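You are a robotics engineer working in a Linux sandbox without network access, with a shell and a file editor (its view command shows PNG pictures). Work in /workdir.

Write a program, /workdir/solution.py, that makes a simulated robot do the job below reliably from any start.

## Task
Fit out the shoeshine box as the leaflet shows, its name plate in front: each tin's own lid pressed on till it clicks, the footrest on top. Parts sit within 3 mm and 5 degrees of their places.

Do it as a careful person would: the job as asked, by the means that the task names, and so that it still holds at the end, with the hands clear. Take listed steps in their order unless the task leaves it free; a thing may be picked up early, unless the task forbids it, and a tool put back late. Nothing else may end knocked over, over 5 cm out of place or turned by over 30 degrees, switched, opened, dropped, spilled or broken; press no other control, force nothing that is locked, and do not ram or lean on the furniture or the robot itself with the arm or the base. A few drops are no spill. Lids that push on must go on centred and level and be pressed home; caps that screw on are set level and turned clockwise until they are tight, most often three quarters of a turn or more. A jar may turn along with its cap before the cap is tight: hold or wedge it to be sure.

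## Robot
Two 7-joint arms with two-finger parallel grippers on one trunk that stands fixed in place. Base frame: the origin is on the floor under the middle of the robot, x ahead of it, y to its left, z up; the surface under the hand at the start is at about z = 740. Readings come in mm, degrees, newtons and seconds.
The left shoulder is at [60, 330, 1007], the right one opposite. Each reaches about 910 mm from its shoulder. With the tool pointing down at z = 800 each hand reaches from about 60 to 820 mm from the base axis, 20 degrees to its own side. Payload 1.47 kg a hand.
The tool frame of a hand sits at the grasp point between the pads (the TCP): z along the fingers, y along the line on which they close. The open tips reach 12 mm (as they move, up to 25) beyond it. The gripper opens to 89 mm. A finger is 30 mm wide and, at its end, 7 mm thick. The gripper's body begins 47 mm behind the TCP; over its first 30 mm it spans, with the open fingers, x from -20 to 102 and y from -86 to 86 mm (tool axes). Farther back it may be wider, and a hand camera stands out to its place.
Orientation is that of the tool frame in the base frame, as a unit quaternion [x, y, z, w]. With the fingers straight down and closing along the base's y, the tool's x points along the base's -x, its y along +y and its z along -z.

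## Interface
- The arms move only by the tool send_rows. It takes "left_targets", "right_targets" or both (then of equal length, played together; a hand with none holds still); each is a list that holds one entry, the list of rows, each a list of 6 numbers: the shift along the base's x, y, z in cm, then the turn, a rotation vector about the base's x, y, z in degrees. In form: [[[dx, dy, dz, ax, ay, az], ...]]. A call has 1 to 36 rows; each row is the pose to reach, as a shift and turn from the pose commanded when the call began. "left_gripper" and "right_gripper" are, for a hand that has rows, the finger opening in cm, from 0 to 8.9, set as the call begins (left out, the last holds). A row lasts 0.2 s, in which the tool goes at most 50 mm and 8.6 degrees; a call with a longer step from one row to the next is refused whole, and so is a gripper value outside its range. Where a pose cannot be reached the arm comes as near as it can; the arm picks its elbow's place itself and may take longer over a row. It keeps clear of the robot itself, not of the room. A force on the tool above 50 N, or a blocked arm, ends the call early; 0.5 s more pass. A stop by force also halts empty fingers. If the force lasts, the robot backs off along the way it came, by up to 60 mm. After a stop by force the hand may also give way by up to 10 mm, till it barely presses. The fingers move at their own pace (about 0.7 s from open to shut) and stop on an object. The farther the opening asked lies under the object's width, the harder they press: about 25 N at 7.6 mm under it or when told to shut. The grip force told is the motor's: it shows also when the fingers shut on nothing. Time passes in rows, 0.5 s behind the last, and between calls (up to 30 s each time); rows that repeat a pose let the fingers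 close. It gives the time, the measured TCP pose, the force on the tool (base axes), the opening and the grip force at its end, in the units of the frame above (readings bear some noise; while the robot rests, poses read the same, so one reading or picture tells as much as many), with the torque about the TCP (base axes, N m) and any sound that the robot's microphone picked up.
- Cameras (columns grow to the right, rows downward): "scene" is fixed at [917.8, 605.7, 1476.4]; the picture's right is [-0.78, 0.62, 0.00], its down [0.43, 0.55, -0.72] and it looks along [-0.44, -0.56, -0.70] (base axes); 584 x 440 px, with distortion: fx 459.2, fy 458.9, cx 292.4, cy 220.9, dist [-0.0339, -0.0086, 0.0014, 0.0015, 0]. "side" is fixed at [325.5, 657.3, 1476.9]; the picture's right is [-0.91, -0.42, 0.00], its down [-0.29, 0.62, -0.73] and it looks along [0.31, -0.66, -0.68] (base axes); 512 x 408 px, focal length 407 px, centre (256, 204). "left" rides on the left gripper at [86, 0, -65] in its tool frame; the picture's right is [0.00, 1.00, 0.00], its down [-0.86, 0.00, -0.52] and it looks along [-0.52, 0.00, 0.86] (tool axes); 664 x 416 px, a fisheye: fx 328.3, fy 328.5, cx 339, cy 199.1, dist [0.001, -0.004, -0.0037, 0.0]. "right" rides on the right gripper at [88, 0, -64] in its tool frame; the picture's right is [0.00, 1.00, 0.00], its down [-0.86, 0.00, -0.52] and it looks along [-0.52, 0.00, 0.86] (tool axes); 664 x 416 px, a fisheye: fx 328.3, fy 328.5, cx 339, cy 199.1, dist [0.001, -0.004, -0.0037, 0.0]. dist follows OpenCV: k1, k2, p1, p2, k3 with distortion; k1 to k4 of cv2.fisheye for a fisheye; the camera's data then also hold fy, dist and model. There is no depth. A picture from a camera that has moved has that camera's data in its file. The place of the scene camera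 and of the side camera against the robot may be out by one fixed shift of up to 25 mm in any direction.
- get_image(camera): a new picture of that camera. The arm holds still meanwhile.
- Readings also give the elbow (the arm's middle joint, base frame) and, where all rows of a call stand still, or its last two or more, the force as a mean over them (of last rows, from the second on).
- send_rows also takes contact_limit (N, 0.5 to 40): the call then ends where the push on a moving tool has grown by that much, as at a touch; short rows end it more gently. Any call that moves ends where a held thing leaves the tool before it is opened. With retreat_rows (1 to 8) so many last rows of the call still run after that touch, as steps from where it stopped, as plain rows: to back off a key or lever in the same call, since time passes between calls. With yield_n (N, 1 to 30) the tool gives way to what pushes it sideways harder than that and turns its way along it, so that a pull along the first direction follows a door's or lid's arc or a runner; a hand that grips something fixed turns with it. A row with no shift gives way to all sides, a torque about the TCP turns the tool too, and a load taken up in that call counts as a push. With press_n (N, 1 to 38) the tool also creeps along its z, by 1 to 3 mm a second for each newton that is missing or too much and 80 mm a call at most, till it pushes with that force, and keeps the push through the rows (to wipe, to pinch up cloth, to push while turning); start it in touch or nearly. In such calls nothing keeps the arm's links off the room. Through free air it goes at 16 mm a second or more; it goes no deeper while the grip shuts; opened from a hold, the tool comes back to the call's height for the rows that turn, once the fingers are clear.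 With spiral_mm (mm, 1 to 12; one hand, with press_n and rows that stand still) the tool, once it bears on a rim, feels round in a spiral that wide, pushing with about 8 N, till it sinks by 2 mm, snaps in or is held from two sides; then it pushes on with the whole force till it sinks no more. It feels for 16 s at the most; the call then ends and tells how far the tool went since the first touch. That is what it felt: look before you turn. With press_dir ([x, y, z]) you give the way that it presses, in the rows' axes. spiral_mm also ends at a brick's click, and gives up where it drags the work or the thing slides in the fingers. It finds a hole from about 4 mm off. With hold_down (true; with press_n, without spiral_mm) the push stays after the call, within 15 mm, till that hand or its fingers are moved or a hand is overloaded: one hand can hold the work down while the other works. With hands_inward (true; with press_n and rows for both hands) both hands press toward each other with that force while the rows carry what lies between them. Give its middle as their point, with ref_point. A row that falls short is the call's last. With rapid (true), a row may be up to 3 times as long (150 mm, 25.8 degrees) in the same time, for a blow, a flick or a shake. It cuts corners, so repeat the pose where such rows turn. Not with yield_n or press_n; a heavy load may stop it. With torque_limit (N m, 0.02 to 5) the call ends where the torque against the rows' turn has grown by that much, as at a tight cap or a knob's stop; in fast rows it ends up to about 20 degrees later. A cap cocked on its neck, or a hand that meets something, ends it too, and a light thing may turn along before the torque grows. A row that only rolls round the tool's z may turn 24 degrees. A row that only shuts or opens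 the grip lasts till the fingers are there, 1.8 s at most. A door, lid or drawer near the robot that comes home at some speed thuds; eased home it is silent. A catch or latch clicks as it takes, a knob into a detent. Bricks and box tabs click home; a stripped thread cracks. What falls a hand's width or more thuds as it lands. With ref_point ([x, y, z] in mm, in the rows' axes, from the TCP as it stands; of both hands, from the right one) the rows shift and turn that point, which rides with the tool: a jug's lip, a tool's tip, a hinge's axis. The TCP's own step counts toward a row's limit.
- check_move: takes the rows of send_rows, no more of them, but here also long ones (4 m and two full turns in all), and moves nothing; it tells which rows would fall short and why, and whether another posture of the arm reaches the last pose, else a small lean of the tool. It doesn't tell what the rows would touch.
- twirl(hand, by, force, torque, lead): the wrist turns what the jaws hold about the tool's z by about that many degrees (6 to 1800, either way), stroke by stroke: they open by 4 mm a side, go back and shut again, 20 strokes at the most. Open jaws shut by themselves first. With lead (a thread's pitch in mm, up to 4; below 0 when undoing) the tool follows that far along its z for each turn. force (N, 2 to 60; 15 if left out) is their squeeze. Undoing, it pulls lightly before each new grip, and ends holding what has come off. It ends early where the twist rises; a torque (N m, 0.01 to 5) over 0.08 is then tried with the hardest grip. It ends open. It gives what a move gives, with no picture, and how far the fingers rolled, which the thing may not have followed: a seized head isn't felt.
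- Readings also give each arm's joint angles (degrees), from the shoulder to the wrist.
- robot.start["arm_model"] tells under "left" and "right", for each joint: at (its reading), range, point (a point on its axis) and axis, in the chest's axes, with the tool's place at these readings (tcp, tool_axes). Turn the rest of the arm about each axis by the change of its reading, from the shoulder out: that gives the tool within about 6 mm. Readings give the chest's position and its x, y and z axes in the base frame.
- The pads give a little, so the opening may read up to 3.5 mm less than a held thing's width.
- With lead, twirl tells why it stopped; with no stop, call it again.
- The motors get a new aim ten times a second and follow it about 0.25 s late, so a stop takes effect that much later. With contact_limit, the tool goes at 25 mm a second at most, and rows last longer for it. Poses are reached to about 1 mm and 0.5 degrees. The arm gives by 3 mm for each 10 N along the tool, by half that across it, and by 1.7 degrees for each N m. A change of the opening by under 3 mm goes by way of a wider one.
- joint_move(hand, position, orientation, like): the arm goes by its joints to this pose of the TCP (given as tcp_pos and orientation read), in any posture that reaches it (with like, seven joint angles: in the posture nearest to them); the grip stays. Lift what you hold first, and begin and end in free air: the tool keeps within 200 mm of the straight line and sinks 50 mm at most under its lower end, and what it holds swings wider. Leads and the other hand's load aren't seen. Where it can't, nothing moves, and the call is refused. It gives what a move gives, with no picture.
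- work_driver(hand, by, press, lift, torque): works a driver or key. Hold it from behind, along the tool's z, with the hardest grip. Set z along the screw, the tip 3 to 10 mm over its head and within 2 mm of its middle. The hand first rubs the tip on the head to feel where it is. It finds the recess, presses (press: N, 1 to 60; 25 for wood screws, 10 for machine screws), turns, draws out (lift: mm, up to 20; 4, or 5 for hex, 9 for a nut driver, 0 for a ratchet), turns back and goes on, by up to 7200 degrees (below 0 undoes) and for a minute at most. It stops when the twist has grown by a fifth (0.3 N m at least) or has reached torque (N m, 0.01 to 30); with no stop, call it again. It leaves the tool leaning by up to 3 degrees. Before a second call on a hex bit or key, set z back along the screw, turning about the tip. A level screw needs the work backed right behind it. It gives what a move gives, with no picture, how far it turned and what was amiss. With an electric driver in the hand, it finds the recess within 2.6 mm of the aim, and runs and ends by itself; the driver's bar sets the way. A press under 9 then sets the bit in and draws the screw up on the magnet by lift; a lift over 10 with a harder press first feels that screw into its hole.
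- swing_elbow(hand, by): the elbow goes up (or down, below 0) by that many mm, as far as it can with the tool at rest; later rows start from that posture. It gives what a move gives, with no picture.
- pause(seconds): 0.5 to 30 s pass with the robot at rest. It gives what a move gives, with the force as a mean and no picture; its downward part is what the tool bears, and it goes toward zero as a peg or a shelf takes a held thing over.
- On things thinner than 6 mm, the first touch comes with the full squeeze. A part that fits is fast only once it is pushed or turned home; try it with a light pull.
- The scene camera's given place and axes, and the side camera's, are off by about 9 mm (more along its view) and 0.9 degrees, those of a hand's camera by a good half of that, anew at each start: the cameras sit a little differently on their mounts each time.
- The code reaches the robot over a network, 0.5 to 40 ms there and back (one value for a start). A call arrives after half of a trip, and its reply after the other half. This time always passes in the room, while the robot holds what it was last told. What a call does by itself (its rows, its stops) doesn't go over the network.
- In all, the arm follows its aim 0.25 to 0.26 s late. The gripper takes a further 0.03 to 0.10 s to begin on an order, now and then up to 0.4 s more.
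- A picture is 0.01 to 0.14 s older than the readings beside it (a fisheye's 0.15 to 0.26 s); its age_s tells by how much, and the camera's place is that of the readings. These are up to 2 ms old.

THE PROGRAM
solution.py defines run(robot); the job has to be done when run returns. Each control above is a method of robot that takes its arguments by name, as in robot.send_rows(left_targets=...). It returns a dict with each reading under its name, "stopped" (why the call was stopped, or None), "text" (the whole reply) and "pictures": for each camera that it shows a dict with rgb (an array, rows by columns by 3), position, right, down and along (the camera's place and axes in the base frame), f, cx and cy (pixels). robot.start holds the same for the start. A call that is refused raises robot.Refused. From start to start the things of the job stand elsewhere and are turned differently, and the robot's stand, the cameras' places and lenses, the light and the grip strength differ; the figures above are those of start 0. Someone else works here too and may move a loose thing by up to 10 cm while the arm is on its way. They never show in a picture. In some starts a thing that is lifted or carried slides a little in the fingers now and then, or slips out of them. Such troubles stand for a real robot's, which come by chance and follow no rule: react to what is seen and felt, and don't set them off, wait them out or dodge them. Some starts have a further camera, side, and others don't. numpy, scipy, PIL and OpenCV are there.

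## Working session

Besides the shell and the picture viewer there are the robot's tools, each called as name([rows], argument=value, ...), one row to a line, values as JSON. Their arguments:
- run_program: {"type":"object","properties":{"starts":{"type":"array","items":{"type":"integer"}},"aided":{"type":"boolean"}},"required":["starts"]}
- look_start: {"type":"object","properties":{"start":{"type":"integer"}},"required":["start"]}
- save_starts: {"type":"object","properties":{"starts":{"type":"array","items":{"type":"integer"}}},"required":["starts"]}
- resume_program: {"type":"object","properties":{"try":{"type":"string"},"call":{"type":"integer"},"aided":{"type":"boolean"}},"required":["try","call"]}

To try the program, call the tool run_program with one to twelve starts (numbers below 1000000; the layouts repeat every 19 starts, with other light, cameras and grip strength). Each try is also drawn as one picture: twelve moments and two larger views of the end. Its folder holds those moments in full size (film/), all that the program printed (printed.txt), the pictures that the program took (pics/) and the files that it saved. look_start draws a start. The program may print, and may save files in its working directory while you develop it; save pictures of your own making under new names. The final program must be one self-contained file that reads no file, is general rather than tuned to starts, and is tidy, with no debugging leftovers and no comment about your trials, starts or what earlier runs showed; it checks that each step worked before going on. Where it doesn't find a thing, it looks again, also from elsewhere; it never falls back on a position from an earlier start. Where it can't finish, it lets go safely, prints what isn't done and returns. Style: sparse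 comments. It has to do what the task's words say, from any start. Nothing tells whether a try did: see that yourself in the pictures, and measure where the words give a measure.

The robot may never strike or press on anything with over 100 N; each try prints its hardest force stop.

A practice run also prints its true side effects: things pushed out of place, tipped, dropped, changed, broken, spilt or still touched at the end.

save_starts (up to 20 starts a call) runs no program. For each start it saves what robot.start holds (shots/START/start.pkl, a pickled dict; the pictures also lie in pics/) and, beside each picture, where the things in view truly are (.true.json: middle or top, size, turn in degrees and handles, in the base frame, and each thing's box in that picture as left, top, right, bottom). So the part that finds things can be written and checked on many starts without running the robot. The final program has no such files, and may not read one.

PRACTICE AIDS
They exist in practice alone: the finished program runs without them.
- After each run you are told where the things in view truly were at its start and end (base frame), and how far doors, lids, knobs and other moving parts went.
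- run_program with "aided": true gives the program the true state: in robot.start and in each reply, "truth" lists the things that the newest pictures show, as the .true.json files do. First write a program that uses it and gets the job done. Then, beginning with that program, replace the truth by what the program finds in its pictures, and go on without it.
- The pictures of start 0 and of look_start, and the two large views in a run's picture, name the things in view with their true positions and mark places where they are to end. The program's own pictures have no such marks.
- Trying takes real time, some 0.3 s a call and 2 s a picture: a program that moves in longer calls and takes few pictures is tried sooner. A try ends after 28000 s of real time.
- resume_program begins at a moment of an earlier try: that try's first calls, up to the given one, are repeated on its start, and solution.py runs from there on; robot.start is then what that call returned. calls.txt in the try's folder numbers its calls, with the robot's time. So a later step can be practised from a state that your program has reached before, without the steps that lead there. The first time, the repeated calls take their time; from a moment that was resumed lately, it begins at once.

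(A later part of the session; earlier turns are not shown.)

```bash
cd /workdir && cat src/a_geo.py src/b_models.py
```

```text
"""Fits out the shoeshine box as its leaflet shows.

Lengths are in mm, angles in degrees; a pose is a 4x4 matrix in the base frame.
"""
import itertools
from collections import Counter

import cv2
import numpy as np
from scipy.ndimage import gaussian_filter
from scipy.optimize import linprog
from scipy.spatial import KDTree
from scipy.spatial.transform import Rotation

X, Y, Z = np.eye(3)
TABLE_Z, BOARD_Z = 740.0, 749.0


class Hopeless(Exception):
    """The job cannot go on."""


class Trouble(Exception):
    """A move went wrong, and can be tried again."""


class Dropped(Trouble):
    def __init__(self, part):
        super().__init__(f'the {part.name} slipped out of the fingers')
        self.part = part


# ---------------------------------------------------------------- poses

def rot(*vector):
    return Rotation.from_rotvec(np.squeeze(vector), degrees=True).as_matrix()


def turn_of(R):
    return Rotation.from_matrix(R[..., :3, :3]).as_rotvec(degrees=True)


def pose(p=(0, 0, 0), R=np.eye(3)):
    p, R = np.asarray(p, float), np.asarray(R, float)
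    T = np.zeros(np.broadcast_shapes(p.shape[:-1], R.shape[:-2]) + (4, 4))
    T[..., :3, :3], T[..., :3, 3], T[..., 3, 3] = R, p, 1
    return T


def spin(*vector):
    return pose(R=rot(*vector))


def inv(T):
    return np.linalg.inv(T)


def apply(T, points):
    points = np.asarray(points, float)
    return points @ T[:3, :3].T + T[:3, 3]


def placed(poses, points):
    return points @ poses[..., :3, :3].swapaxes(-1, -2) + poses[..., None, :3, 3]


def raised(T, height):
    return pose(Z * height) @ T


def backed(tool, distance):
    return tool @ pose(-Z * distance)


def nudged(T, step, about):
    """T shifted by step[:3] and turned by step[3:] about a point."""
    R = rot(step[3:])
    return pose(about + step[:3] - R @ about, R) @ T


def unit(v):
    return v / np.maximum(np.linalg.norm(v, axis=-1, keepdims=True), 1e-9)


def angle(a, b):
    return np.degrees(np.arccos(np.clip(np.sum(unit(a) * unit(b), -1), -1, 1)))


def heading(v):
    return np.degrees(np.arctan2(v[..., 1], v[..., 0]))


def wrap(a, middle=0):
    return middle + (a - middle + 180) % 360 - 180


# ---------------------------------------------------------------- shapes

# Each material's colour in shade, in plain light and in glare, and how far its hue strays.
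COLOURS = {
    'mat': ((60, 68, 51), (101, 117, 87), (134, 154, 111), 0.024),
    'board': ((85, 67, 43), (150, 120, 78), (183, 147, 94), 0.020),
    'wood': ((46, 23, 8), (116, 74, 48), (155, 116, 92), 0.055),
    'cream': ((64, 49, 29), (135, 111, 72), (240, 218, 163), 0.030),
    'beech': ((86, 59, 29), (157, 118, 73), (208, 176, 134), 0.033),
    'bristle': ((40, 35, 22), (90, 78, 52), (165, 145, 100), 0.040),
    'black': ((22, 19, 16), (48, 45, 41), (150, 146, 131), 0.045),
    'tan': ((110, 52, 18), (153, 80, 33), (185, 135, 105), 0.040),
    'oxblood': ((50, 16, 16), (82, 33, 32), (125, 95, 88), 0.045),
    'steel': ((60, 50, 38), (110, 94, 72), (200, 192, 170), 0.080),
    'white': ((100, 90, 74), (170, 162, 142), (270, 263, 236), 0.028),
    'blue': ((22, 42, 72), (46, 85, 130), (130, 150, 170), 0.065),
    'tan lid': ((95, 45, 10), (185, 105, 42), (245, 215, 185), 0.055),
    'oxblood lid': ((70, 18, 16), (145, 48, 42), (240, 205, 190), 0.075),
}
MATERIALS = ('unknown', *COLOURS)


def loft(rings, materials):
    """A body through rings of corners, bottom first; a material for each end and band."""
    if isinstance(materials, str):
        materials = [materials] * (len(rings) + 1)
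    return np.array(rings, float), [MATERIALS.index(m) for m in materials]


def block(x, y, z, material, corner=0):
    x, y = sorted(x), sorted(y)
    outline = []
    for k, (i, j) in enumerate(((1, 1), (0, 1), (0, 0), (1, 0))):
        for a in np.radians(90 * k + np.linspace(0, 90, 5 if corner else 1)):
            outline.append((x[i] + corner * (np.cos(a) + 1 - 2 * i),
                            y[j] + corner * (np.sin(a) + 1 - 2 * j)))
    return loft([[(*p, h) for p in outline] for h in z], material)


def lathe(profile, materials, y=0, sides=28):
    a = np.arange(sides) * 2 * np.pi / sides
    return loft([np.c_[r * np.cos(a), y + r * np.sin(a), np.full(sides, z)] for r, z in profile], materials)


def moved(T, body):
    return apply(T, body[0]), body[1]


def both(half):
    return -half, half


class Shape:
    """Convex solids for ray casting, with points sampled along edges and over faces."""

    def __init__(self, bodies, spacing=3.0, marks=(), hollow=(0, 0)):
        self.solids, edges, faces = [], [], []
        for rings, materials in bodies:
            self._add(rings, materials, spacing, edges, faces)
        self.corners = np.concatenate([rings.reshape(-1, 3) for rings, _ in bodies])
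        self.centre = (self.corners.min(0) + self.corners.max(0)) / 2
        self.radius = np.linalg.norm(self.corners - self.centre, axis=1).max()
        if not spacing:
            return
        edges, faces = np.array(edges), np.array(faces)
        point, _, n1, n2 = edges[:, :12].reshape(-1, 4, 3).transpose(1, 0, 2)
        seam = np.zeros(len(edges), bool)
        for n, m in ((n1, n2), (n2, n1)):
            probe = point + 0.3 * unit(n - m * np.sum(n * m, 1)[:, None]) - 0.1 * m
            seam |= (self.material_at(probe) == edges[:, 13]) & (np.sum(n * m, 1) < 0.5)
        edges = edges[~seam]
        for y, r, z in marks:
            a = np.arange(0, 2 * np.pi, min(spacing / r, 0.4))
            edges = np.r_[edges, [[r * np.cos(t), y + r * np.sin(t), z, -np.sin(t), np.cos(t), 0,
                                   *Z, *Z, 1, 0] for t in a]]
        self.edges = edges
        self.faces = faces[self.material_at(faces[:, :3] + 0.3 * faces[:, 3:6]) < 0]
        self.surface = np.r_[edges[:, :3], self.faces[::len(self.faces) // 400 + 1, :3]]
        within = np.linalg.norm(self.surface[:, :2], axis=1) < hollow[0]
        self.surface[within, 2] = np.maximum(self.surface[within, 2], hollow[1])

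    def _add(self, rings, materials, spacing, edges, faces):
        ahead = np.roll(rings, -1, 1)
        up = unit(np.cross(rings[0, 1] - rings[0, 0], rings[0, 2] - rings[0, 1]))
        sides = unit(np.cross(ahead[1:] - rings[:-1], rings[1:] - ahead[:-1]))
        normals = np.concatenate([[sides[0] * 0 - up], sides, [sides[0] * 0 + up]])
        for b, side in enumerate(sides):
            low, high = rings[b], rings[b + 1]
            if (high[0] - low[0]) @ up > 0.01:
                n, at = np.r_[side, [-up, up]], np.r_[low, [low[0], high[0]]]
                middle = (low + high).mean(0) / 2
                self.solids.append((n, np.sum(n * at, 1), middle,
                                    np.linalg.norm(np.r_[low, high] - middle, axis=1).max(),
                                    np.array([materials[b + 1]] * len(side) + [materials[b], materials[b + 2]])))
        if not spacing:
            return

        def spots(length, gap):
            n = max(1, round(length / gap))
            return (np.arange(n) + 0.5) / n

        def edge(a, b, n1, n2, m1, m2):
            length = np.linalg.norm(b - a)
            sharp = m1 != m2 or n1 @ n2 < 0.75
            edges.extend([*(a + t * (b - a)), *unit(b - a), *n1, *n2, sharp, m1]
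                         for t in spots(length, spacing) if length > 1.2)

        def face(a, b, c, d, normal, material):
            area = np.linalg.norm(np.cross(d - a, c - b)) / 2
            s = spots(max(np.linalg.norm(b - a), np.linalg.norm(d - c)), spacing * 1.5)
            t = spots(np.linalg.norm(c + d - a - b) / 2, spacing * 1.5)
            for i, j in itertools.product(s, t):
                width = (1 - j) * np.linalg.norm(b - a) + j * np.linalg.norm(d - c)
                share = 2 * width / (np.linalg.norm(b - a) + np.linalg.norm(d - c)) / len(s) / len(t)
                faces.append([*((1 - j) * (a + i * (b - a)) + j * (c + i * (d - c))), *normal,
                              area * share, material])

        for k in range(rings.shape[1]):
            for b in range(len(rings)):
                edge(rings[b, k], ahead[b, k], normals[b, k], normals[b + 1, k], *materials[b:b + 2])
            for b in range(1, len(rings)):
                edge(rings[b - 1, k], rings[b, k], normals[b, k - 1], normals[b, k], materials[b], materials[b])
                face(rings[b - 1, k], ahead[b - 1, k], rings[b, k], ahead[b, k], normals[b, k], materials[b])
            for b in (0, -1):
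                middle = rings[b].mean(0)
                face(rings[b, k], ahead[b, k], middle, middle, normals[b, k], materials[b])

    def material_at(self, points, margin=0.0):
        found = np.full(len(points), -1)
        for normals, offsets, _, _, materials in self.solids:
            found[(points @ normals.T < offsets + margin).all(1)] = materials[0]
        return found


class Thing:
    def __init__(self, name, shape, T=None):
        self.name, self.shape, self.T = name, shape, T
        self.kind, self.tops = name.split()[-1], (None,)

    @property
    def centre(self):
        return apply(self.T, self.shape.centre)


def cast(things, origin, rays, margin=0.0):
    """Distance along unit rays to the first solid that they meet, and its material."""
    origin = np.broadcast_to(origin, rays.shape)
    depth, material = np.full(len(rays), np.inf), np.zeros(len(rays), int)

    def passing(o, d, middle, radius):
        to = middle - o
        along = np.einsum('ij,ij->i', to, d)
        return np.flatnonzero((np.einsum('ij,ij->i', to, to) - along ** 2 < (radius + 2 * margin) ** 2)
                              & (along > -radius))

    for thing in things:
        near = passing(origin, rays, thing.centre, thing.shape.radius)
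        o, d = apply(inv(thing.T), origin[near]), rays[near] @ thing.T[:3, :3]
        for normals, offsets, middle, radius, materials in thing.shape.solids if len(near) else ():
            i = passing(o, d, middle, radius)
            slope = normals @ d[i].T + 1e-12
            t = ((offsets + margin)[:, None] - normals @ o[i].T) / slope
            enters = np.where(slope < 0, t, -np.inf)
            first, last = enters.max(0), np.where(slope > 0, t, np.inf).min(0)
            hit = (first < last) & (first > 0) & (first < depth[near[i]])
            depth[near[i[hit]]], material[near[i[hit]]] = first[hit], materials[enters[:, hit].argmax(0)]
    return depth, material


# ---------------------------------------------------------------- the things of the job

FLOOR, SOCKET_Y, POST_LENGTH, LID_SEAT = 8.0, 147.7, 135.0, 13.0
RAILS = [(135, 0), (115, 335), (115, -335)]
CELLS = {'black': (-43, 90), 'tan': (-43, 0), 'oxblood': (-43, -90)}


def box_shape():
    bodies = [block(both(83), both(132), (0, FLOOR), 'wood')]
    for s in (-1, 1):
        bodies += [block((83 * s, 92 * s), both(141), (0, 50), 'wood'),
                   block(both(83), (132 * s, 141 * s), (0, 50), 'wood'),
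                   block(both(29), (154.4 * s, 161 * s), (0, 50), 'wood')]
        for t in (-1, 1):
            bodies += [block((20.75 * t, 29 * t), (141 * s, 154.4 * s), (0, 50), 'wood'),
                       block((3.7 * t, 8.7 * t), (127 * s, 132 * s), (FLOOR, 44.5), 'wood')]
            bodies += [block((78 * s, 83 * s), (y + 3.7 * t, y + 8.7 * t), (FLOOR, 44.5), 'wood') for y in both(45)]
    return Shape(bodies, 4.0)


def divider_shape(half, notches, mouth):
    cuts = [-half] + [y + d for y in notches for d in both(3.5)] + [half]
    return Shape([block(both(3), both(half), sorted((20, 40 - mouth)), 'cream')]
                 + [block(both(3), cuts[i:i + 2], sorted((20, mouth)), 'cream') for i in range(0, len(cuts), 2)])


def tin_shapes(colour):
    """A tin, its lid, and the two as one."""
    def lid(z, *below):
        paint = colour if colour == 'black' else f'{colour} lid'
        return Shape([*below, lathe([(25.4, z), (25.6, z + 10)], paint)], marks=[(0, r, z + 10) for r in (20.9, 22.2)],
                     hollow=(0, 0) if below else (25, 6.8))

    foot, paints = [(21.5, 0), (24.1, 3.5), (24.1, 12.2)], ['steel', 'steel', colour, 'steel']
    return {f'{colour} tin': Shape([lathe(foot + [(22.6, 20), (21.8, 20.3)], paints + ['steel', colour])]),
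            f'{colour} lid': lid(0), f'closed {colour} tin': lid(LID_SEAT, lathe(foot, paints))}


def bench_shape():
    bodies = [block((-450, 400), both(580), (-39, -9), 'mat'),
              block((-175, 365), both(450), (-9, 0), 'board'),
              moved(pose((169, 0, 0), rot(0, 30, 0)), block((0, 4), both(207), (0, 306), 'unknown')),
              block((167, 330), both(207), (0, 3), 'unknown')]
    for (x, y), gap, half in zip(RAILS + [(30, 225), (30, -225)], (3.7, 3.7, 3.7, 7, 7), (90, 50, 50, 20, 20)):
        bodies += [block((x + s * gap, x + s * (gap + 8)), (y - half, y + half), (0, 12), 'black') for s in (-1, 1)]
    return Shape(bodies, 0)


BOX, BENCH = box_shape(), bench_shape()
# Where a divider's notches lie along it, and at which edge they open.
NOTCHES = {'long divider': (both(45), 40), 'short divider': ([0], 0)}
SHAPES = {
    'long divider': divider_shape(131.2, *NOTCHES['long divider']),
    'short divider': divider_shape(82.2, *NOTCHES['short divider']),
    **tin_shapes('black'), **tin_shapes('tan'), **tin_shapes('oxblood'),
    'brush': Shape([block(both(14.3), both(30), (0, 18.5), 'bristle', 6),
                    block(both(16.6), both(32.6), (18.5, 41), 'beech', 8)]),
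    'bottle': Shape([lathe([(17, 0), (17, 12.3), (17, 52), (17, 62), (11, 70.7), (13, 70.7), (13, 92)],
                           ['white', 'white', 'blue', 'white', 'white', 'blue', 'blue', 'blue'])]),
    'dauber': Shape([lathe([(14, 0), (16.4, 2.8), (16.4, 15), (17.8, 15), (17.8, 26), (9.8, 32), (9.5, 41),
                            (12.8, 47.2), (13, 63.3), (9.2, 69.5)], ['black'] * 3 + ['beech'] * 8)]),
    'post': Shape([block(both(20), both(6), (0, POST_LENGTH), 'wood'),
                   lathe([(4.35, POST_LENGTH), (4.35, 149), (2.5, 154)], 'cream', sides=12)]),
    'footrest': Shape([block(both(20.8), both(167), (0, 14), 'wood', 10), block(both(16), both(120), (14, 16), 'black')],
                      marks=[(y, 5.25, 14) for y in both(SOCKET_Y)]),
}


UPRIGHT, UPSIDE_DOWN, ON_X, ON_Y = np.eye(3), rot(180, 0, 0), rot(0, 90, 0), rot(90, 0, 0)
# The ways in which each kind of part can lie; it is set aside in the first.
LIES = {
    'divider': [ON_X, UPRIGHT],
    'tin': [UPRIGHT, UPRIGHT, UPRIGHT, UPSIDE_DOWN, ON_Y],
    'lid': [UPRIGHT, UPRIGHT, UPSIDE_DOWN],
    'brush': [UPRIGHT, UPRIGHT, UPSIDE_DOWN, ON_X],
    'bottle': [UPRIGHT, ON_Y],
    'dauber': [UPRIGHT, rot(97, 0, 0)],
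    'post': [ON_Y, ON_Y, UPRIGHT, ON_X],
    'footrest': [UPRIGHT, UPRIGHT, UPSIDE_DOWN, ON_X],
}
MIDDLES = {'divider': 20, 'tin': 10, 'lid': 5, 'post': POST_LENGTH / 2, 'footrest': 7}
ROUND = ('tin', 'lid', 'bottle', 'dauber')

# The leaflet's steps: each part with its place in the box, whose name plate faces along -x.
STEPS = [
    [('long divider', pose((0, 0, FLOOR)))],
    [('short divider', pose((0, y, FLOOR), rot(0, 0, 90))) for y in both(45)],
    [(f'{colour} tin', pose((*cell, FLOOR))) for colour, cell in CELLS.items()],
    [(f'{colour} lid', pose((*cell, FLOOR + LID_SEAT))) for colour, cell in CELLS.items()],
    [('brush', pose((43, -90, FLOOR))), ('dauber', pose((43, 90, FLOOR))), ('bottle', pose((43, 0, FLOOR)))],
    [('post', pose((0, y, FLOOR))) for y in both(SOCKET_Y)],
    [('footrest', pose((0, 0, FLOOR + POST_LENGTH)))],
]
# How far above its seat a part meets what it has to fit into.
ENTRY = {'divider': 40, 'lid': 7, 'post': 42, 'footrest': 19}


def twins(kind):
    """The turns that leave a part looking the same."""
    return pose(R=rot(np.outer(np.arange(0, 360, 15 if kind in ROUND else 180), Z)))


# ---------------------------------------------------------------- the gripper and its grasps

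def tip_of(width):
    """How far the finger tips reach beyond the TCP."""
    return np.sqrt(55 ** 2 - (width / 2 - 9) ** 2) - 30


HAND = [(both(20), both(53), (-80, -47)), (both(38), both(53), (-135, -80)), ((-55, -35), both(30), (-125, -85)),
        ((35, 107), both(15), (-125, -72)), (both(45), both(45), (-290, -135))]
FINGER = [(both(15), (0, 7), (-45, 0)), (both(9), (7, 13), (-45, -10)),
          (both(15), (4, 30), (-58, -45)), (both(15), (4, 47), (-85, -58))]


def finger_bodies(width):
    return [block(x, side * (np.array(y) + width / 2), np.array(z) + tip_of(width), 'unknown')
            for x, y, z in FINGER for side in (-1, 1)]


def skin(blocks, gap):
    points = []
    for spans in blocks:
        grid = np.stack(np.meshgrid(*[np.linspace(a, b, int(np.ceil((b - a) / gap)) + 1) for a, b in spans]), -1)
        points.append(grid[np.any(grid[..., None] == np.array(spans), axis=(-1, -2))])
    return np.concatenate(points)


HAND_SKIN, FINGER_SKIN = skin(HAND, 28), np.r_[skin(FINGER[:2], 7.5), skin(FINGER[2:], 11)]


def finger_skin(width):
    points = FINGER_SKIN + (0, width / 2, tip_of(width))
    return np.r_[points, points * (1, -1, 1)]


class Grasp:
    """The tool's pose in the frame of a part, and the part's width there."""

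    def __init__(self, T, width, cost=0.0):
        self.T, self.width, self.cost = T, width, cost


def pinches(width, closing, side, deepest, tilts=(0,), cost=0.0):
    """Grasps that come from a side, each tilted about the closing axis, whose tips get as far as a deepest point."""
    grasps = []
    for point, tilt, y in itertools.product(deepest, sorted({*tilts, *np.negative(tilts)}), (closing, -closing)):
        z = rot(y * tilt) @ -side
        x = np.cross(y, z)
        tip = point + 15 * x * np.clip(2 * x @ side, -1, 1)
        tip = tip + side * (15 * abs(x @ side) - (tip - point) @ side)
        grasps.append(Grasp(pose(tip - z * tip_of(width), np.c_[x, y, z]), width, cost + (tilt / 70) ** 2))
    return grasps


def grasp_table():
    few, some, many = (0, 15), (0, 15, 30, 45), (0, 15, 30, 45, 60)

    def divider(on_top, on_face):
        return (pinches(6, X, Z, [(0, y, 24) for y in on_top], (0, 12, 24, 36, 48))
                + pinches(6, X, -Z, [(0, y, 16) for y in on_top], (0, 30), 1)
                + pinches(40, Z, X, [(-2, y, 20) for y in on_face], cost=1))

    tin = (pinches(48, Y, Z, [(0, 0, 6)], many) + pinches(48, Y, -Z, [(0, 0, 16)], some, 0.5)
           + pinches(48, Y, X, [(-10, 0, 8)], some, 1))
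    lid = (pinches(51.4, Y, Z, [(0, 0, 2)], some) + pinches(51.4, Y, -Z, [(0, 0, 8)], some, 0.5)
           + pinches(51.4, Y, Z, [(0, 0, 4)], cost=1.5) + pinches(51.4, Y, X, [(-10, 0, 5)], some, 1))
    table = {
        'long divider': divider((0, 18, 72), (0, 72)),
        'short divider': divider((0, 30, 48), (30, 55)),
        'brush': (pinches(34, X, Z, [(0, 0, 24)], many) + pinches(66, Y, Z, [(0, 0, 24)], many, 0.5)
                  + pinches(34, X, -Z, [(0, 0, 37)], some, 1) + pinches(66, Y, X, [(-8, 0, 30)], some, 1)
                  + pinches(34, X, Y, [(0, 10, 30)], some, 1)),
        'bottle': (pinches(26, Y, Z, [(0, 0, 75)], many) + pinches(34, Y, Z, [(0, 0, 47)], many, 0.3)
                   + pinches(34, Y, X, [(-10, 0, 30), (-10, 0, 50)], some, 0.6)
                   + pinches(26, Y, X, [(-9, 0, 82)], cost=1) + pinches(34, Y, -Z, [(0, 0, 20)], some, 1)),
        'dauber': (pinches(26, Y, Z, [(0, 0, 48)], many) + pinches(26, Y, X, [(-9, 0, 55)], some, 0.6)
                   + pinches(36, Y, X, [(-10, 0, 20)], some, 1) + pinches(36, Y, -Z, [(0, 0, 27)], some, 1)),
        'post': (pinches(40, X, Y, [(0, -4.5, z) for z in (75, 95)], many) + pinches(40, X, Y, [(0, -4.5, 115)], many, 0.5)
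                 + pinches(40, X, Y, [(0, -4.5, z) for z in (25, 50)], (0, 30), 0.5)
                 + pinches(40, X, Y, [(0, -2, z) for z in (50, 95)], (0, 30), 2)
                 + pinches(12, Y, X, [(0, 0, z) for z in (75, 105)], many, 0.3)
                 + pinches(40, X, Z, [(0, 0, 115)], some, 0.2) + pinches(12, Y, Z, [(0, 0, 115)], some, 0.2)
                 + pinches(40, X, -Z, [(0, 0, 20)], some, 1)),
        'footrest': (pinches(42, X, Z, [(0, 0, 2)], some) + pinches(42, X, Z, [(0, 0, 6)], cost=0.5)
                     + pinches(42, X, Z, [(0, 35, 2)], some, 1) + pinches(42, X, Z, [(0, 35, 6)], cost=1.5)
                     + pinches(42, X, Z, [(0, 75, 2), (0, 75, 6)], cost=3)
                     + pinches(42, X, -Z, [(0, 0, 13), (0, 35, 13)], few, 1)
                     + pinches(16, Z, X, [(0, 0, 8), (0, 35, 8)], few, 1)),
    }
    for colour in CELLS:
        table.update({f'{colour} tin': tin, f'{colour} lid': lid,
                      f'closed {colour} tin': [Grasp(raised(g.T, LID_SEAT), g.width, g.cost) for g in lid]})
    body = Shape([block(*spans, 'unknown') for spans in HAND], 0)
    return {name: [g for g in grasps if body.material_at(apply(inv(g.T), SHAPES[name].edges[::3, :3]), 6).max() < 0]
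            for name, grasps in table.items()}


GRASPS = grasp_table()
```

```bash
cd /workdir && cat src/c_view.py
```

```text
# ---------------------------------------------------------------- pictures

HUE_LOW, HUE_STEP, HUE_CELLS = np.array([-0.9, -0.7, 2.4]), np.array([0.0125, 0.0175, 0.15]), (200, 130, 24)


def hue(rgb):
    r, g, b = np.moveaxis(np.log(np.maximum(rgb, 0) + 6), -1, 0)
    return np.stack([r - g, g - b, (r + g + b) / 3], -1)


def colour_table():
    """Log likelihood of each colour under each material."""
    axes = [low + step * np.arange(n) for low, step, n in zip(HUE_LOW, HUE_STEP, HUE_CELLS)]
    t = np.linspace(-1, 1, 41)
    share = np.exp(-2 * t * t) / np.exp(-2 * t * t).sum()
    table = []
    for *colours, stray in COLOURS.values():
        line = hue(np.stack([np.interp(t, (-1, 0, 1), c) for c in np.transpose(colours)], 1))
        bells = [np.exp(-0.5 * ((axis - line[:, k, None]) / s) ** 2) / (2.5 * s)
                 for k, (axis, s) in enumerate(zip(axes, (stray, 1.3 * stray, 0.2)))]
        table.append(np.log(np.einsum('t,ti,tj,tk->ijk', share, *bells, optimize=True) + 0.3).ravel())
    return np.array([np.max(table, 0) - 0.5] + table, np.float32)


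LIKELIHOOD, CHANCE = colour_table(), np.random.default_rng(1)


class View:
    """A fisheye picture; mount holds the camera's shift and turn against its given place."""

    def __init__(self, picture, mount, tool, width):
        self.picture, self.mount, self.tool = picture, mount, tool
        u, _, v = np.linalg.svd(np.array([picture['right'], picture['down'], picture['along']], float).T)
        self.given = pose(picture['position'], u @ v)
        self.focus = np.array([picture['f'], picture.get('fy', picture['f'])])
        self.middle = np.array([picture['cx'], picture['cy']])
        self.lens = [float(k) for k in picture['dist']]
        self.rgb = cv2.GaussianBlur(picture['rgb'].astype(np.float32), (0, 0), 0.7)
        self.rgb *= 110 / np.median(self.rgb[::4, ::4])
        self.hand = Thing('hand', Shape(finger_bodies(width), 0), tool)
        self.cells = self.grain = None
        self.balance = np.ones(3)
        self.place()

    def place(self, step=0.0):
        fix = self.mount + step
        self.T = self.given @ pose(fix[:3], rot(fix[3:]))
        self.eye, self.layers, self.backdrop = self.T[:3, 3], {}, None

    def _bend(self, t):
        k, t2 = self.lens, t * t
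        return 1 + t2 * (k[0] + t2 * (k[1] + t2 * (k[2] + t2 * k[3])))

    def pixels(self, x, y, z):
        r = np.sqrt(x * x + y * y) + 1e-6
        t = np.minimum(np.arctan2(r, z), 1.5)
        scale = t * self._bend(t) / r
        return (x * scale * float(self.focus[0]) + float(self.middle[0]),
                y * scale * float(self.focus[1]) + float(self.middle[1]))

    def project(self, points):
        return np.stack(self.pixels(*((points - self.eye) @ self.T[:3, :3]).T), -1)

    def rays(self, pixels):
        m = (pixels - self.middle) / self.focus
        t = d = np.linalg.norm(m, axis=-1) + 1e-9
        for _ in range(4):
            t = d / self._bend(t)
        return np.c_[m * (np.sin(t) / d)[:, None], np.cos(t)] @ self.T[:3, :3].T

    def shows(self, pixels):
        size = np.array(self.rgb.shape[1::-1])
        return ((pixels > 4) & (pixels < size - 5)).all(-1) & (np.linalg.norm(pixels - self.middle, axis=-1) < 325)

    def set_backdrop(self, things):
        """Notes, at half size, what the known things leave unexplained in the picture."""
        key = [(id(t), t.T.tobytes()) for t in things]
        if key == self.backdrop:
            return
        rgb = self.rgb[::2, ::2]
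        if not self.layers:
            grid = np.mgrid[:rgb.shape[0], :rgb.shape[1]][::-1].reshape(2, -1).T * 2.0
            self.grid = self.rays(grid).astype(np.float32)
            self.free = np.where(self.shows(grid), cast([self.hand], self.eye, self.grid, 3.0)[0], 0)
        self.depth, material = self.free.astype(np.float32), np.zeros(len(self.free), int)
        for k, thing in zip(key, things):
            if k not in self.layers:
                depth, kind = cast([thing], self.eye, self.grid)
                hit = np.flatnonzero(depth < np.inf)
                self.layers[k] = hit, depth[hit].astype(np.float32), kind[hit].astype(np.uint8)
            hit, depth, kind = self.layers[k]
            front = depth < self.depth[hit]
            self.depth[hit[front]], material[hit[front]] = depth[front], kind[front]
        self.layers, self.backdrop = {k: self.layers[k] for k in key}, key
        rgb = rgb.reshape(-1, 3)
        ground = np.flatnonzero(np.isin(material, (1, 2, 3)) & (self.depth < 550))[::5]
        if len(ground) > 200:
            ground = ground[material[ground] < 3] if np.sum(material[ground] < 3) > 500 else ground
            ratio = np.array([c[1] for c in COLOURS.values()])[material[ground] - 1] / (rgb[ground] + 1)
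            self.balance = np.median(ratio / ratio[:, 1:2], 0) * np.median(ratio[:, 1])
        cells = np.clip(np.rint((hue(rgb * self.balance) - HUE_LOW) / HUE_STEP), 0, np.array(HUE_CELLS) - 1).astype(int)
        self.cells = np.ravel_multi_index(cells.T, HUE_CELLS)
        self.explained = LIKELIHOOD[material, self.cells]

    def gain(self, material, at):
        return np.clip(LIKELIHOOD[material, self.cells[at]] - self.explained[at], -2.5, 2.5)

    def edge_grain(self):
        """Strength and doubled angle of the edge at each pixel, as a vector."""
        if self.grain is None:
            tinted = 2.5 * self.rgb - 1.5 * self.rgb.mean(2, keepdims=True)
            level = self.rgb.mean(2, keepdims=True) + 60
            gx, gy = (cv2.Sobel(tinted, -1, k, 1 - k, scale=0.125) / level for k in (1, 0))
            grain = np.dstack([(gx * gx - gy * gy).sum(2), 2 * (gx * gy).sum(2)])
            power = (gx * gx + gy * gy).sum(2)
            grain /= (0.5 * (power + cv2.dilate(power, np.ones((5, 5)))) + 0.05 ** 2)[..., None]
            self.grain = cv2.GaussianBlur(grain, (0, 0), 1.0).reshape(-1, 2).T.copy()
        return self.grain

    def locate(self, x, y, z):
        """For points in the camera's frame: their pixel, its half-size cell, and whether they are in sight."""
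        u, v = self.pixels(x, y, z)
        h, w = self.rgb.shape[:2]
        at = (np.clip(v * 0.5 + 0.5, 0, (h - 1) // 2).astype(int) * ((w + 1) // 2)
              + np.clip(u * 0.5 + 0.5, 0, (w - 1) // 2).astype(int))
        return u, v, at, (self.depth[at] + 5) ** 2 > x * x + y * y + z * z

    def edges_in_sight(self, thing, others):
        """The thing's edge samples that show, their pixels and their normals in the picture."""
        edges = thing.shape.edges
        to_eye = apply(inv(thing.T), self.eye) - edges[:, :3]
        a, b = (np.sum(edges[:, k:k + 3] * to_eye, 1) > 0 for k in (6, 9))
        edges = edges[(a ^ b) | (a & b & (edges[:, 12] > 0))]
        points = apply(thing.T, edges[:, :3])
        pixels = self.project(points)
        along = self.project(apply(thing.T, edges[:, :3] + edges[:, 3:6])) - pixels
        far, rays = np.linalg.norm(points - self.eye, axis=1), unit(points - self.eye)
        keep = self.shows(pixels) & (np.linalg.norm(along, axis=1) * far > 0.25 * self.focus[0])
        edges, pixels, along, far, rays = (v[keep] for v in (edges, pixels, along, far, rays))
        keep = ((cast([thing] + [o for o in others if o is not thing], self.eye, rays)[0] > far - 1.5)
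                & (cast([self.hand], self.eye, rays, 2.0)[0] > far))
        return edges[keep], pixels[keep], unit(along[keep]) @ [[0, 1], [-1, 0]]

    def edge_near(self, pixels, normals, spread):
        """The likeliest edge across each point: its offset along the normal and its weight."""
        steps = np.arange(-np.ceil(2.5 * spread) - 2, np.ceil(2.5 * spread) + 2.1, 0.5)
        line = pixels[:, None] + steps[:, None] * normals[:, None]
        profile = sum(cv2.remap(self.rgb, (line + k * normals[:, None, ::-1] * (1, -1)).astype(np.float32),
                                None, cv2.INTER_CUBIC, borderMode=cv2.BORDER_REPLICATE) for k in (-1.3, 0, 1.3)) / 3
        change = profile[:, 2:] - profile[:, :-2]
        slope = np.linalg.norm(change, axis=2) + np.linalg.norm(change - change.mean(2, keepdims=True), axis=2)
        slope /= profile[:, 1:-1].mean(2) + 60
        before, peak, after = slope[:, :-2], slope[:, 1:-1], slope[:, 2:]
        offset = steps[2:-2] + 0.25 * (before - after) / np.minimum(before - 2 * peak + after, -1e-9)
        weight = np.where((peak > before) & (peak >= after), peak ** 2 / (peak ** 2 + 0.06 ** 2), 0)
        best = (weight * np.exp(-0.5 * (steps[2:-2] / spread) ** 2)).argmax(1)[:, None]
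        weight = np.take_along_axis(weight, best, 1)[:, 0]
        return np.take_along_axis(offset, best, 1)[:, 0] * (weight > 0), weight


# How freely a fit may shift a thing along, and turn it about, three axes.
FREE = np.array([5, 5, 2, 3, 3, 5])
RESTING = np.array([5, 5, 0.003, 0.002, 0.002, 5])
IN_HAND = np.array([0.3, 0.02, 0.3, 0.02, 0.3, 0.02])
MOUNT_SPREAD = np.array([5, 5, 8, 0.5, 0.5, 0.5])
MOUNT_TRIM = np.array([0.1, 0.1, 0.001, 0.001, 0.001, 0.001])


def fit(thing, views, others, spreads=(4, 2.5, 1.5, 1), freedom=FREE, axes=np.eye(3), mounts=(), play=MOUNT_SPREAD):
    """Moves the thing (and the listed camera mounts) till its edges lie on those in the views.

    Returns the share of its outline that the pictures bear out.
    """
    start, about, step, support = thing.T, thing.centre, np.zeros(6), 0.0
    given, prior = np.concatenate([step, *mounts]), 1 / np.r_[freedom, np.tile(play, len(mounts))] ** 2
    for spread in spreads:
        rows, misses, weights = [], [], []
        for view in views:
            edges, pixels, normals = view.edges_in_sight(thing, others)
            if len(edges) < 4:
                continue
            points = apply(thing.T, edges[:, :3])
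            zoom = max(1, 220 / np.median(np.linalg.norm(points - view.eye, axis=1)))
            pull = np.stack([np.sum((view.project(points + 0.1 * e) - pixels) * normals, 1) * 10 for e in np.eye(3)], 1)
            row = np.zeros((len(points), len(prior)))
            row[:, :6] = np.c_[pull @ axes, np.radians(np.cross(points - thing.centre, pull)) @ axes]
            for k, mount in enumerate(mounts):
                if mount is view.mount:
                    R = view.T[:3, :3]
                    row[:, 6 * k + 6:6 * k + 12] = -np.c_[pull @ R, np.radians(np.cross(points - view.eye, pull)) @ R]
            offset, weight = view.edge_near(pixels, normals, spread * zoom)
            rows.append(row / zoom)
            misses.append(offset / zoom)
            weights.append(weight)
        if not rows:
            return 0.0
        rows, misses, weights = np.concatenate(rows), np.concatenate(misses), np.concatenate(weights)
        now, change = np.concatenate([step, *mounts]) - given, np.zeros(len(prior))
        for _ in range(6):
            w = weights / (1 + ((misses - rows @ change) / (0.6 * spread)) ** 2) ** 2
            change = np.linalg.solve(rows.T @ (rows * w[:, None]) + np.diag(prior), rows.T @ (w * misses) - prior * now)
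        support = np.mean(weights * np.exp(-0.5 * ((misses - rows @ change) / 0.8) ** 2))
        step += change[:6]
        thing.T = nudged(start, np.r_[axes @ step[:3], axes @ step[3:]], about)
        for k, mount in enumerate(mounts):
            mount += change[6 * k + 6:6 * k + 12]
        for view in views if mounts else ():
            view.place()
    return support


def measure(thing, views, others):
    """Fits a thing as it would rest on the others, unless a free fit is far better."""
    others = [o for o in others if o is not thing]
    views = [v for v in views if np.linalg.norm(v.eye - thing.centre) < 500]
    relief, start = Relief(others), thing.T
    results = [(0.7 * fit(thing, views, others, (3, 2, 1.5, 1)), thing.T)]
    for thing.T in (start, thing.T):
        for spreads in ((3, 2), (1.5, 1)):
            thing.T = relief.settled(thing.shape, thing.T)
            support = fit(thing, views, others, spreads, RESTING)
        results.append((support, thing.T))
    support, thing.T = max(results, key=lambda result: result[0])
    return support


def notches_shown(divider, views, others):
    """Above zero if the views show gaps where the pose has the notches, and none across from them."""
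    notches, mouth = NOTCHES[divider.name]
    inward = np.sign(20 - mouth)
    samples = np.array([[x, y, mouth + inward * depth, *normal] for y in notches for x, depth, normal in
                        [(x, 0, -inward * Z) for x in (-1, 0, 1)] + [(3 * s, d, s * X) for s in (-1, 1) for d in (4, 9, 14)]])
    samples = np.r_[samples, samples * (1, 1, -1, 1, 1, -1) + (0, 0, 40, 0, 0, 0)]
    sign, total = np.repeat((1, -1), len(samples) // 2), 0.0
    points, normals, along = apply(divider.T, samples[:, :3]), samples[:, 3:] @ divider.T[:3, :3].T, 8 * divider.T[:3, 1]
    for view in views:
        far, rays = np.linalg.norm(points - view.eye, axis=1), unit(points - view.eye)
        pixels = np.array([view.project(points + k * along) for k in (-1, 0, 1)], np.float32)
        seen = view.shows(pixels).all(0) & (cast([view.hand, *others], view.eye, rays)[0] > far + 1)
        before, at, after = cv2.remap(view.rgb, pixels, None, cv2.INTER_LINEAR)
        gap = np.minimum(*(np.linalg.norm(at - side, axis=1) / (np.linalg.norm(side, axis=1) + 30) for side in (before, after)))
        total += np.sum(seen * sign * np.maximum(-np.sum(rays * normals, 1) - 0.2, 0) * (200 / far) ** 2
                        * (np.minimum(gap, 0.25) - 0.08))
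    return total


def top_shown(thing, views, others):
    """Above zero if a tin or lid shows polish or lettering where the pose has its top, and none on its underside."""
    disc = np.mgrid[-15:16, -15:16, :1].reshape(3, -1).T
    disc, total = disc[np.linalg.norm(disc, axis=1) < 15], 0.0
    for view in views:
        slant, far = unit(view.eye - thing.centre) @ thing.T[:3, 2], np.linalg.norm(view.eye - thing.centre)
        points = apply(thing.T, disc + thing.shape.centre * (1 + np.sign(slant)))
        pixels = view.project(points).astype(np.float32)
        seen = view.shows(pixels) & (cast([view.hand, *others], view.eye, unit(points - view.eye), 2.0)[0] > far - 25)
        if abs(slant) < 0.5 or far > 340 or seen.mean() < 0.5:
            continue
        sharp, soft = (cv2.remap(rgb, pixels[None, seen], None, cv2.INTER_LINEAR)[0] * view.balance
                       for rgb in (view.rgb, cv2.GaussianBlur(view.rgb, (0, 0), 660 / far)))
        if thing.kind == 'lid' or 'closed' in thing.name:
            top = np.percentile(abs(sharp - soft).mean(1), 75) > 5
        else:
            red, _, blue = np.median(sharp, 0)
            top = blue < max(52, 0.76 * red)
        total += slant * (1.5 if top else -1) * (200 / far) ** 2
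    return total


def tell_ends(thing, views, others):
    """Turns a nearly symmetric part end for end if the views bear that out better; tells whether it did."""
    if thing.kind not in MIDDLES:
        return False
    flip = nudged(np.eye(4), np.array([0, 0, 0, 0, 180, 0]), Z * MIDDLES[thing.kind])
< truncated lines 275-299 >
...s[:, :3, :3] @ shape.centre + poses[:, :3, 3]
        far = np.linalg.norm(centres - view.eye, axis=1)
        near = np.flatnonzero((far < 520) & (angle(centres - view.eye, view.T[:3, 2])
                                             < 52 + np.degrees(shape.radius / far)))
        if not len(near):
            continue
        T = (inv(view.T) @ poses[near]).astype(np.float32)
        eye = -np.einsum('nji,nj->ni', T[:, :3, :3], T[:, :3, 3])
        trust = np.minimum(1, (300 / far[near]) ** 2)

        def towards(samples, k):
            return eye @ samples[:, k:k + 3].T - np.sum(samples[:, :3] * samples[:, k:k + 3], 1)

        def seen_from(points, mask):
            return [(T[:, k, :3] @ points.T + T[:, k, 3:])[mask] for k in range(3)]

        slant = towards(faces, 3) / far[near, None]
        i, j = np.nonzero(slant > 0)
        _, _, at, seen = view.locate(*seen_from(faces[:, :3], slant > 0))
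        area = slant[i, j] * seen
        colour[near] += trust * np.bincount(i, area * view.gain(faces[j, 7].astype(int), at), len(near)) * 4 / count
        in_sight = np.bincount(i, area, len(near)) / np.maximum(np.bincount(i, slant[i, j], len(near)), 1e-6)
        sight[near] += trust * in_sight
        if len(edges):
            a, b = towards(edges, 6) > 0, towards(edges, 9) > 0
            drawn = (a ^ b) | (a & b & (edges[:, 12] > 0))
            i = np.nonzero(drawn)[0]
            u, v, _, seen = view.locate(*seen_from(edges[:, :3], drawn))
            du, dv = view.pixels(*seen_from(edges[:, :3] + edges[:, 3:6], drawn))
            du, dv = du - u, dv - v
            h, w = view.rgb.shape[:2]
            at = np.clip(v + 0.5, 0, h - 1).astype(int) * w + np.clip(u + 0.5, 0, w - 1).astype(int)
            c, s = view.edge_grain()
            agree = (c[at] * (dv * dv - du * du) - 2 * s[at] * du * dv) / (du * du + dv * dv + 1e-3)
            outline[near] += trust * np.bincount(i, agree * seen, len(near)) / np.maximum(drawn.sum(1), 1)
    return colour / (sight + 0.5), outline / (sight + 0.5), sight


class Relief:
    """The height of the highest surface over each spot of the table."""
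    STEP, LOW, SIZE = 1.0, np.array([0, -950]), (1250, 1900)

    def __init__(self, things):
        self.height = np.full(self.SIZE, TABLE_Z, np.float32)
        self.grown = {}
        for thing in things:
            if thing.tops[0] != thing.T.tobytes():
                thing.tops = thing.T.tobytes(), *self._tops(thing)
            window, tops = thing.tops[1:]
            self.height[window] = np.maximum(self.height[window], tops)

    def _tops(self, thing):
        cells = (apply(thing.T, thing.shape.corners)[:, :2] - self.LOW) / self.STEP
        low, high = (np.clip(v.astype(int), 0, self.SIZE) for v in (cells.min(0), cells.max(0) + 2))
        window = np.s_[low[0]:high[0], low[1]:high[1]]
        spots = np.mgrid[window].reshape(2, -1).T * self.STEP + self.LOW
        depth = cast([thing], np.c_[spots, np.full(len(spots), 1500)], np.tile(-Z, (len(spots), 1)))[0]
        return window, (1500 - depth).reshape(high - low).astype(np.float32)

    def under(self, points, margin=0):
        """Height below the points, with all things grown sideways by the margin (or shrunk)."""
        if margin not in self.grown:
            shape = cv2.MORPH_ELLIPSE if margin < 10 else cv2.MORPH_RECT
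            disc = cv2.getStructuringElement(shape, (2 * abs(margin) + 1,) * 2)
            self.grown[margin] = (cv2.dilate if margin > 0 else cv2.erode)(self.height, disc)
        i, j = (np.clip((points[..., k] - self.LOW[k]) / self.STEP + 0.5, 0, self.SIZE[k] - 1).astype(int) for k in (0, 1))
        return self.grown[margin][i, j]

    def lift(self, poses, points, margin, headroom):
        """How far each pose must rise for its points to clear everything."""
        points = placed(poses.astype(np.float32), points.astype(np.float32))
        return np.maximum((self.under(points, margin) + headroom - points[..., 2]).max(-1), 0)

    def rested(self, shape, poses):
        """The poses, raised or lowered till the shape touches what is below it."""
        points = placed(poses, shape.surface[::len(shape.surface) // 220 + 1])
        poses = poses.copy()
        poses[:, 2, 3] += (self.under(points, -2) - points[..., 2]).max(1)
        return poses

    def settled(self, shape, T):
        """The pose, tilted and lowered till the shape's middle is as low as it can get."""
        for limit in (0.12, 0.06, 0.02):
            points, middle = apply(T, np.r_[shape.corners, shape.surface]), apply(T, shape.centre)
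            gap = points[:, 2] - self.under(points, -1)
            near = (gap > -7) & (gap < 4 + 2 * limit * shape.radius)
            if not near.any():
                break
            levers = np.c_[np.ones(near.sum()), points[near, :2] - middle[:2]]
            lift, a, b = linprog([1, 0, 0], -levers, gap[near], bounds=[(-12, 30), both(limit), both(limit)]).x
            T = nudged(T, np.array([0, 0, lift, np.degrees(b), -np.degrees(a), 0]), middle)
        return T


def search(shape, lies, views, relief, region, seeds, count=3):
    """The likeliest poses of a shape within the region, by trial and selection; without lies, in any turn."""
    tried = [np.zeros((0, 4, 4))]
    for view in views:
        everywhere = np.arange(len(view.cells))
        for material in np.unique(shape.faces[:, 7]).astype(int):
            faces = shape.faces[shape.faces[:, 7] == material]
            fresh = (view.gain(material, everywhere) > 1) & (view.depth > 60) & (view.depth < 520)
            fresh = cv2.erode(fresh.astype(np.uint8).reshape(view.rgb[::2, ::2].shape[:2]), np.ones((2, 2)))
            at = np.flatnonzero(fresh)
            spots = view.eye + view.grid[at] * view.depth[at, None]
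            inside = region(spots)
            if not inside.any():
                continue
            n = int(seeds / len(views) * (0.2 + faces[:, 6].sum() / shape.faces[:, 6].sum()))
            k = CHANCE.choice(np.flatnonzero(inside), n)
            R = Rotation.from_quat(CHANCE.normal(size=(n, 4))).as_matrix()
            if lies:
                usual = rot(np.outer(CHANCE.random(n) * 360, Z)) @ CHANCE.choice(lies, n)
                R[np.arange(n) % 4 > 0] = usual[np.arange(n) % 4 > 0]
            face = np.einsum('nij,nj->ni', R, faces[CHANCE.integers(len(faces), size=n), :3])
            rise = face[:, 2] - (R[:, 2] @ shape.corners.T).min(1)
            rays = view.grid[at[k]]
            tried.append(pose(spots[k] - rays * (rise / np.maximum(-rays[:, 2], 0.3))[:, None] - face, R))
    poses, kept = np.concatenate(tried), []
    for stage, (size, detail) in enumerate(((1, 0.3), (0.7, 0.3), (0.5, 0.5), (0.35, 0.5), (0.25, 0.5), (0.15, 1), (0.1, 1), (0, 1))):
        poses = relief.rested(shape, poses)
        centres = placed(poses, shape.centre[None])[:, 0]
        poses, centres = poses[region(centres)], centres[region(centres)]
        if not len(poses):
            return []
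        colour, outline, _ = rate(shape, poses, views, detail)
        order, kept = np.argsort(-colour - 4 * outline), []
        marks = np.c_[centres, poses[:, :3, 2] * (0 if lies else 30)]
        while len(order) and len(kept) < (max(count + 2, int(40 * size)) if size else count):
            kept.append(order[0])
            order = order[np.linalg.norm(marks[order] - marks[order[0]], axis=1) > 12]
        n = 70 if size else 1
        stride = CHANCE.normal(size=(len(kept), n, 6)) * size * CHANCE.random((len(kept), n, 1)) * 2
        stride[:, 0] = 0
        stride[..., 3:5] *= CHANCE.random((len(kept), n, 1)) < (0.4 if lies else 1)
        R = Rotation.from_rotvec(stride[..., 3:].reshape(-1, 3) * (0.25, 0.25, min(0.6, 16 / shape.radius))).as_matrix()
        about = np.repeat(centres[kept], n, 0)
        poses = pose(about + 9 * stride[..., :3].reshape(-1, 3) - np.einsum('nij,nj->ni', R, about), R) @ np.repeat(poses[kept], n, 0)
    return list(poses)


def find_box(views, known):
    """The rough place of the box on the board."""
    for view in views:
        view.set_backdrop(known)
    best = np.array([600.0, 0, 0])
    for span, count in (((200, 300, 30), (21, 31, 5)), ((20, 20, 10), (9, 9, 9)), ((5, 5, 2.5), (7, 7, 5))):
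        axes = [np.linspace(b - s, b + s, n) for b, s, n in zip(best, span, count)]
        x, y, yaw = np.reshape(np.meshgrid(*axes), (3, -1))
        poses = pose(np.c_[x, y, np.full(len(x), BOARD_Z)], rot(np.outer(yaw, Z)))
        colour, outline, sight = rate(BOX, poses, views, 0.5)
        k = np.argmax((colour + 4 * outline) * (sight + 0.5))
        best = x[k], y[k], yaw[k]
    return poses[k]


def calibrate(box, views):
    """Finds how each hand camera sits on its mount, and the box with it."""
    mounts = list({id(v.mount): v.mount for v in views}.values())
    shifts = np.mgrid[-18:19:2, -18:19:2, -15:16:5].reshape(3, -1).T
    rows, misses = [], []
    for view in views:
        view.set_backdrop([])
        edges = view.edges_in_sight(box, [])[0]
        if len(edges) < 150:
            continue
        axes, R = np.linalg.svd([box.centre - view.eye])[2][::-1].T, view.T[:3, :3]
        best = shifts[rate(BOX, pose(shifts @ axes.T) @ box.T, [view], 0.5, edges)[1].argmax()]
        row = np.zeros((3, 2 + 6 * len(mounts)))
        k = 2 + 6 * [id(m) for m in mounts].index(id(view.mount))
        row[:, :2] = np.eye(3, 2)
        row[:, k:k + 6] = -np.c_[R, np.radians(np.cross(R.T, box.centre - view.eye)).T]
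        rows.append(axes.T @ row * [[1], [1], [0.4]])
        misses.append(best * (1, 1, 0.4))
    if len(rows) < 3:
        return 0.0
    rows, misses = np.concatenate(rows), np.concatenate(misses)
    prior, change = np.diag(1.5 / np.r_[10, 10, np.tile(MOUNT_SPREAD, len(mounts))] ** 2), np.zeros(rows.shape[1])
    for scale in (20, 10, 5, 3, 2, 2):
        w = 1 / (1 + ((misses - rows @ change) / scale) ** 2)
        change = np.linalg.solve(rows.T @ (rows * w[:, None]) + prior, rows.T @ (w * misses))
    box.T = pose((*change[:2], 0)) @ box.T
    for k, mount in enumerate(mounts):
        mount += change[2 + 6 * k:8 + 6 * k]
    for view in views:
        view.place()
    return fit(box, views, [], (4, 3, 2, 1.5, 1, 1), RESTING, mounts=mounts)


def jiggled(thing, views, slack, axes, about):
    """The pose near a thing's own that the views bear out best, by trial and selection."""
    steps = np.zeros((1, 6))
    for size in (1, 0.7, 0.5, 0.4, 0.3, 0.2):
        steps = np.r_[steps, CHANCE.choice(steps, 400) + CHANCE.normal(size=(400, 6)) * size]
        shift, R = (steps * slack)[:, :3] @ axes.T, rot((steps * slack)[:, 3:] @ axes.T)
        poses = pose(about + shift - R @ about, R) @ thing.T
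        colour, outline, _ = rate(thing.shape, poses, views, 0.6)
        best = np.argsort(0.01 * np.linalg.norm(steps, axis=1) - outline - 0.1 * colour)[:15]
        steps = steps[best]
    return poses[best[0]]


def slid(thing, views):
    """A long thing's pose, shifted lengthwise to where its ends show best."""
    shape, axis = thing.shape, np.ptp(thing.shape.corners, axis=0).argmax()
    poses = thing.T @ pose(np.outer(np.arange(-30, 31), np.eye(3)[axis]))
    colour, outline, _ = rate(shape, poses, views)
    ends = rate(shape, poses, views, edges=shape.edges[abs(shape.edges[:, 3 + axis]) < 0.5])[1]
    return poses[np.argmax(outline + 0.1 * colour + 0.4 * ends)]


def measure_closely(thing, views, others):
    """Measures a thing, and tries whether it leans on something or lies further along."""
    results = [(measure(thing, views, others), thing.T)]
    if results[0][0] < 0.48:
        size = np.ptp(thing.shape.corners, axis=0)
        slack = np.r_[3, 3, 3, np.degrees(10 / np.sqrt(size @ size - size ** 2))]
        thing.T = jiggled(thing, views, slack, thing.T[:3, :3], thing.centre)
        results.append((0.8 * fit(thing, views, others, (2, 1.5, 1)), thing.T))
    if thing.shape.radius > 60:
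        thing.T = max(results, key=lambda result: result[0])[1]
        thing.T = slid(thing, views)
        results.append((0.98 * measure(thing, views, others), thing.T))
    support, thing.T = max(results, key=lambda result: result[0])
    return support


def fit_in_hand(part, tool, views):
    """Finds how a held part has slid or swung between the pads."""
    for view in views:
        view.set_backdrop([])
    part.T = jiggled(part, views, np.array([2, 0, 3, 0, 6, 0]), tool[:3, :3], apply(tool, Z * 12))
    return fit(part, views, [], (2, 1.5, 1), IN_HAND, tool[:3, :3])


def belief(thing, views, support):
    """One figure for how surely the thing is where it is thought to be; above 1 it is there."""
    colour, outline, sight = (v[0] for v in rate(thing.shape, thing.T[None], views))
    return 0.25 * min(colour, 2.5) + 1.5 * outline + support * min(1, 0.4 + sight) + thing.shape.radius / 700 - 0.1


def overlap(a, b):
    """Whether two things reach well into each other; a tin may fill the hollow of a lid."""
    for u, v in ((a, b), (b, a)):
        if u.name in SHAPES and (u.kind, v.kind) != ('tin', 'lid'):
            points, depth = u.shape.faces[:, :3] - 3 * u.shape.faces[:, 3:6], 0.5
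            if (u.kind, v.kind) == ('lid', 'tin'):
                points, depth = u.shape.surface, 2.5
            if (v.shape.material_at(apply(inv(v.T) @ u.T, points), -depth) >= 0).mean() > 0.06:
                return True
    return False


def identify(missing, views, known, region, hints, bar=1.0):
    """Places as many of the missing things as the views show, the surest first; returns those."""
    found, leads, many = [], {}, len(missing) > 3
    while len(found) < len(missing):
        for view in views:
            view.set_backdrop(known + found)
        relief = Relief(known + found)
        for name in {t.name for t in missing if t not in found and not leads.get(t.name)}:
            leads[name] = []
            poses = hints(name)
            for lies, seeds in [(LIES[name.split()[-1]], 3500 if many else 12000)] + [(None, 20000)] * (not many):
                poses += search(SHAPES[name], lies, views, relief, region, seeds)
            for T in poses:
                lead = Thing(name, SHAPES[name], T)
                leads[name].append((belief(lead, views, measure(lead, views, known + found)), lead))
        count = len(found)
        for score, lead in sorted(sum(leads.values(), []), key=lambda pair: -pair[0]):
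            waiting = [t for t in missing if t.name == lead.name and t not in found]
            if score > bar and waiting and tell_ends(lead, views, known + found):
                score = 0.1 + belief(lead, views, measure(lead, views, known + found))
            if score > bar and waiting and not any(overlap(lead, t) for t in known + found):
                waiting[0].T, waiting[0].score = lead.T, score
                found.append(waiting[0])
        if len(found) == count:
            break
        leads = {}
    return found
```

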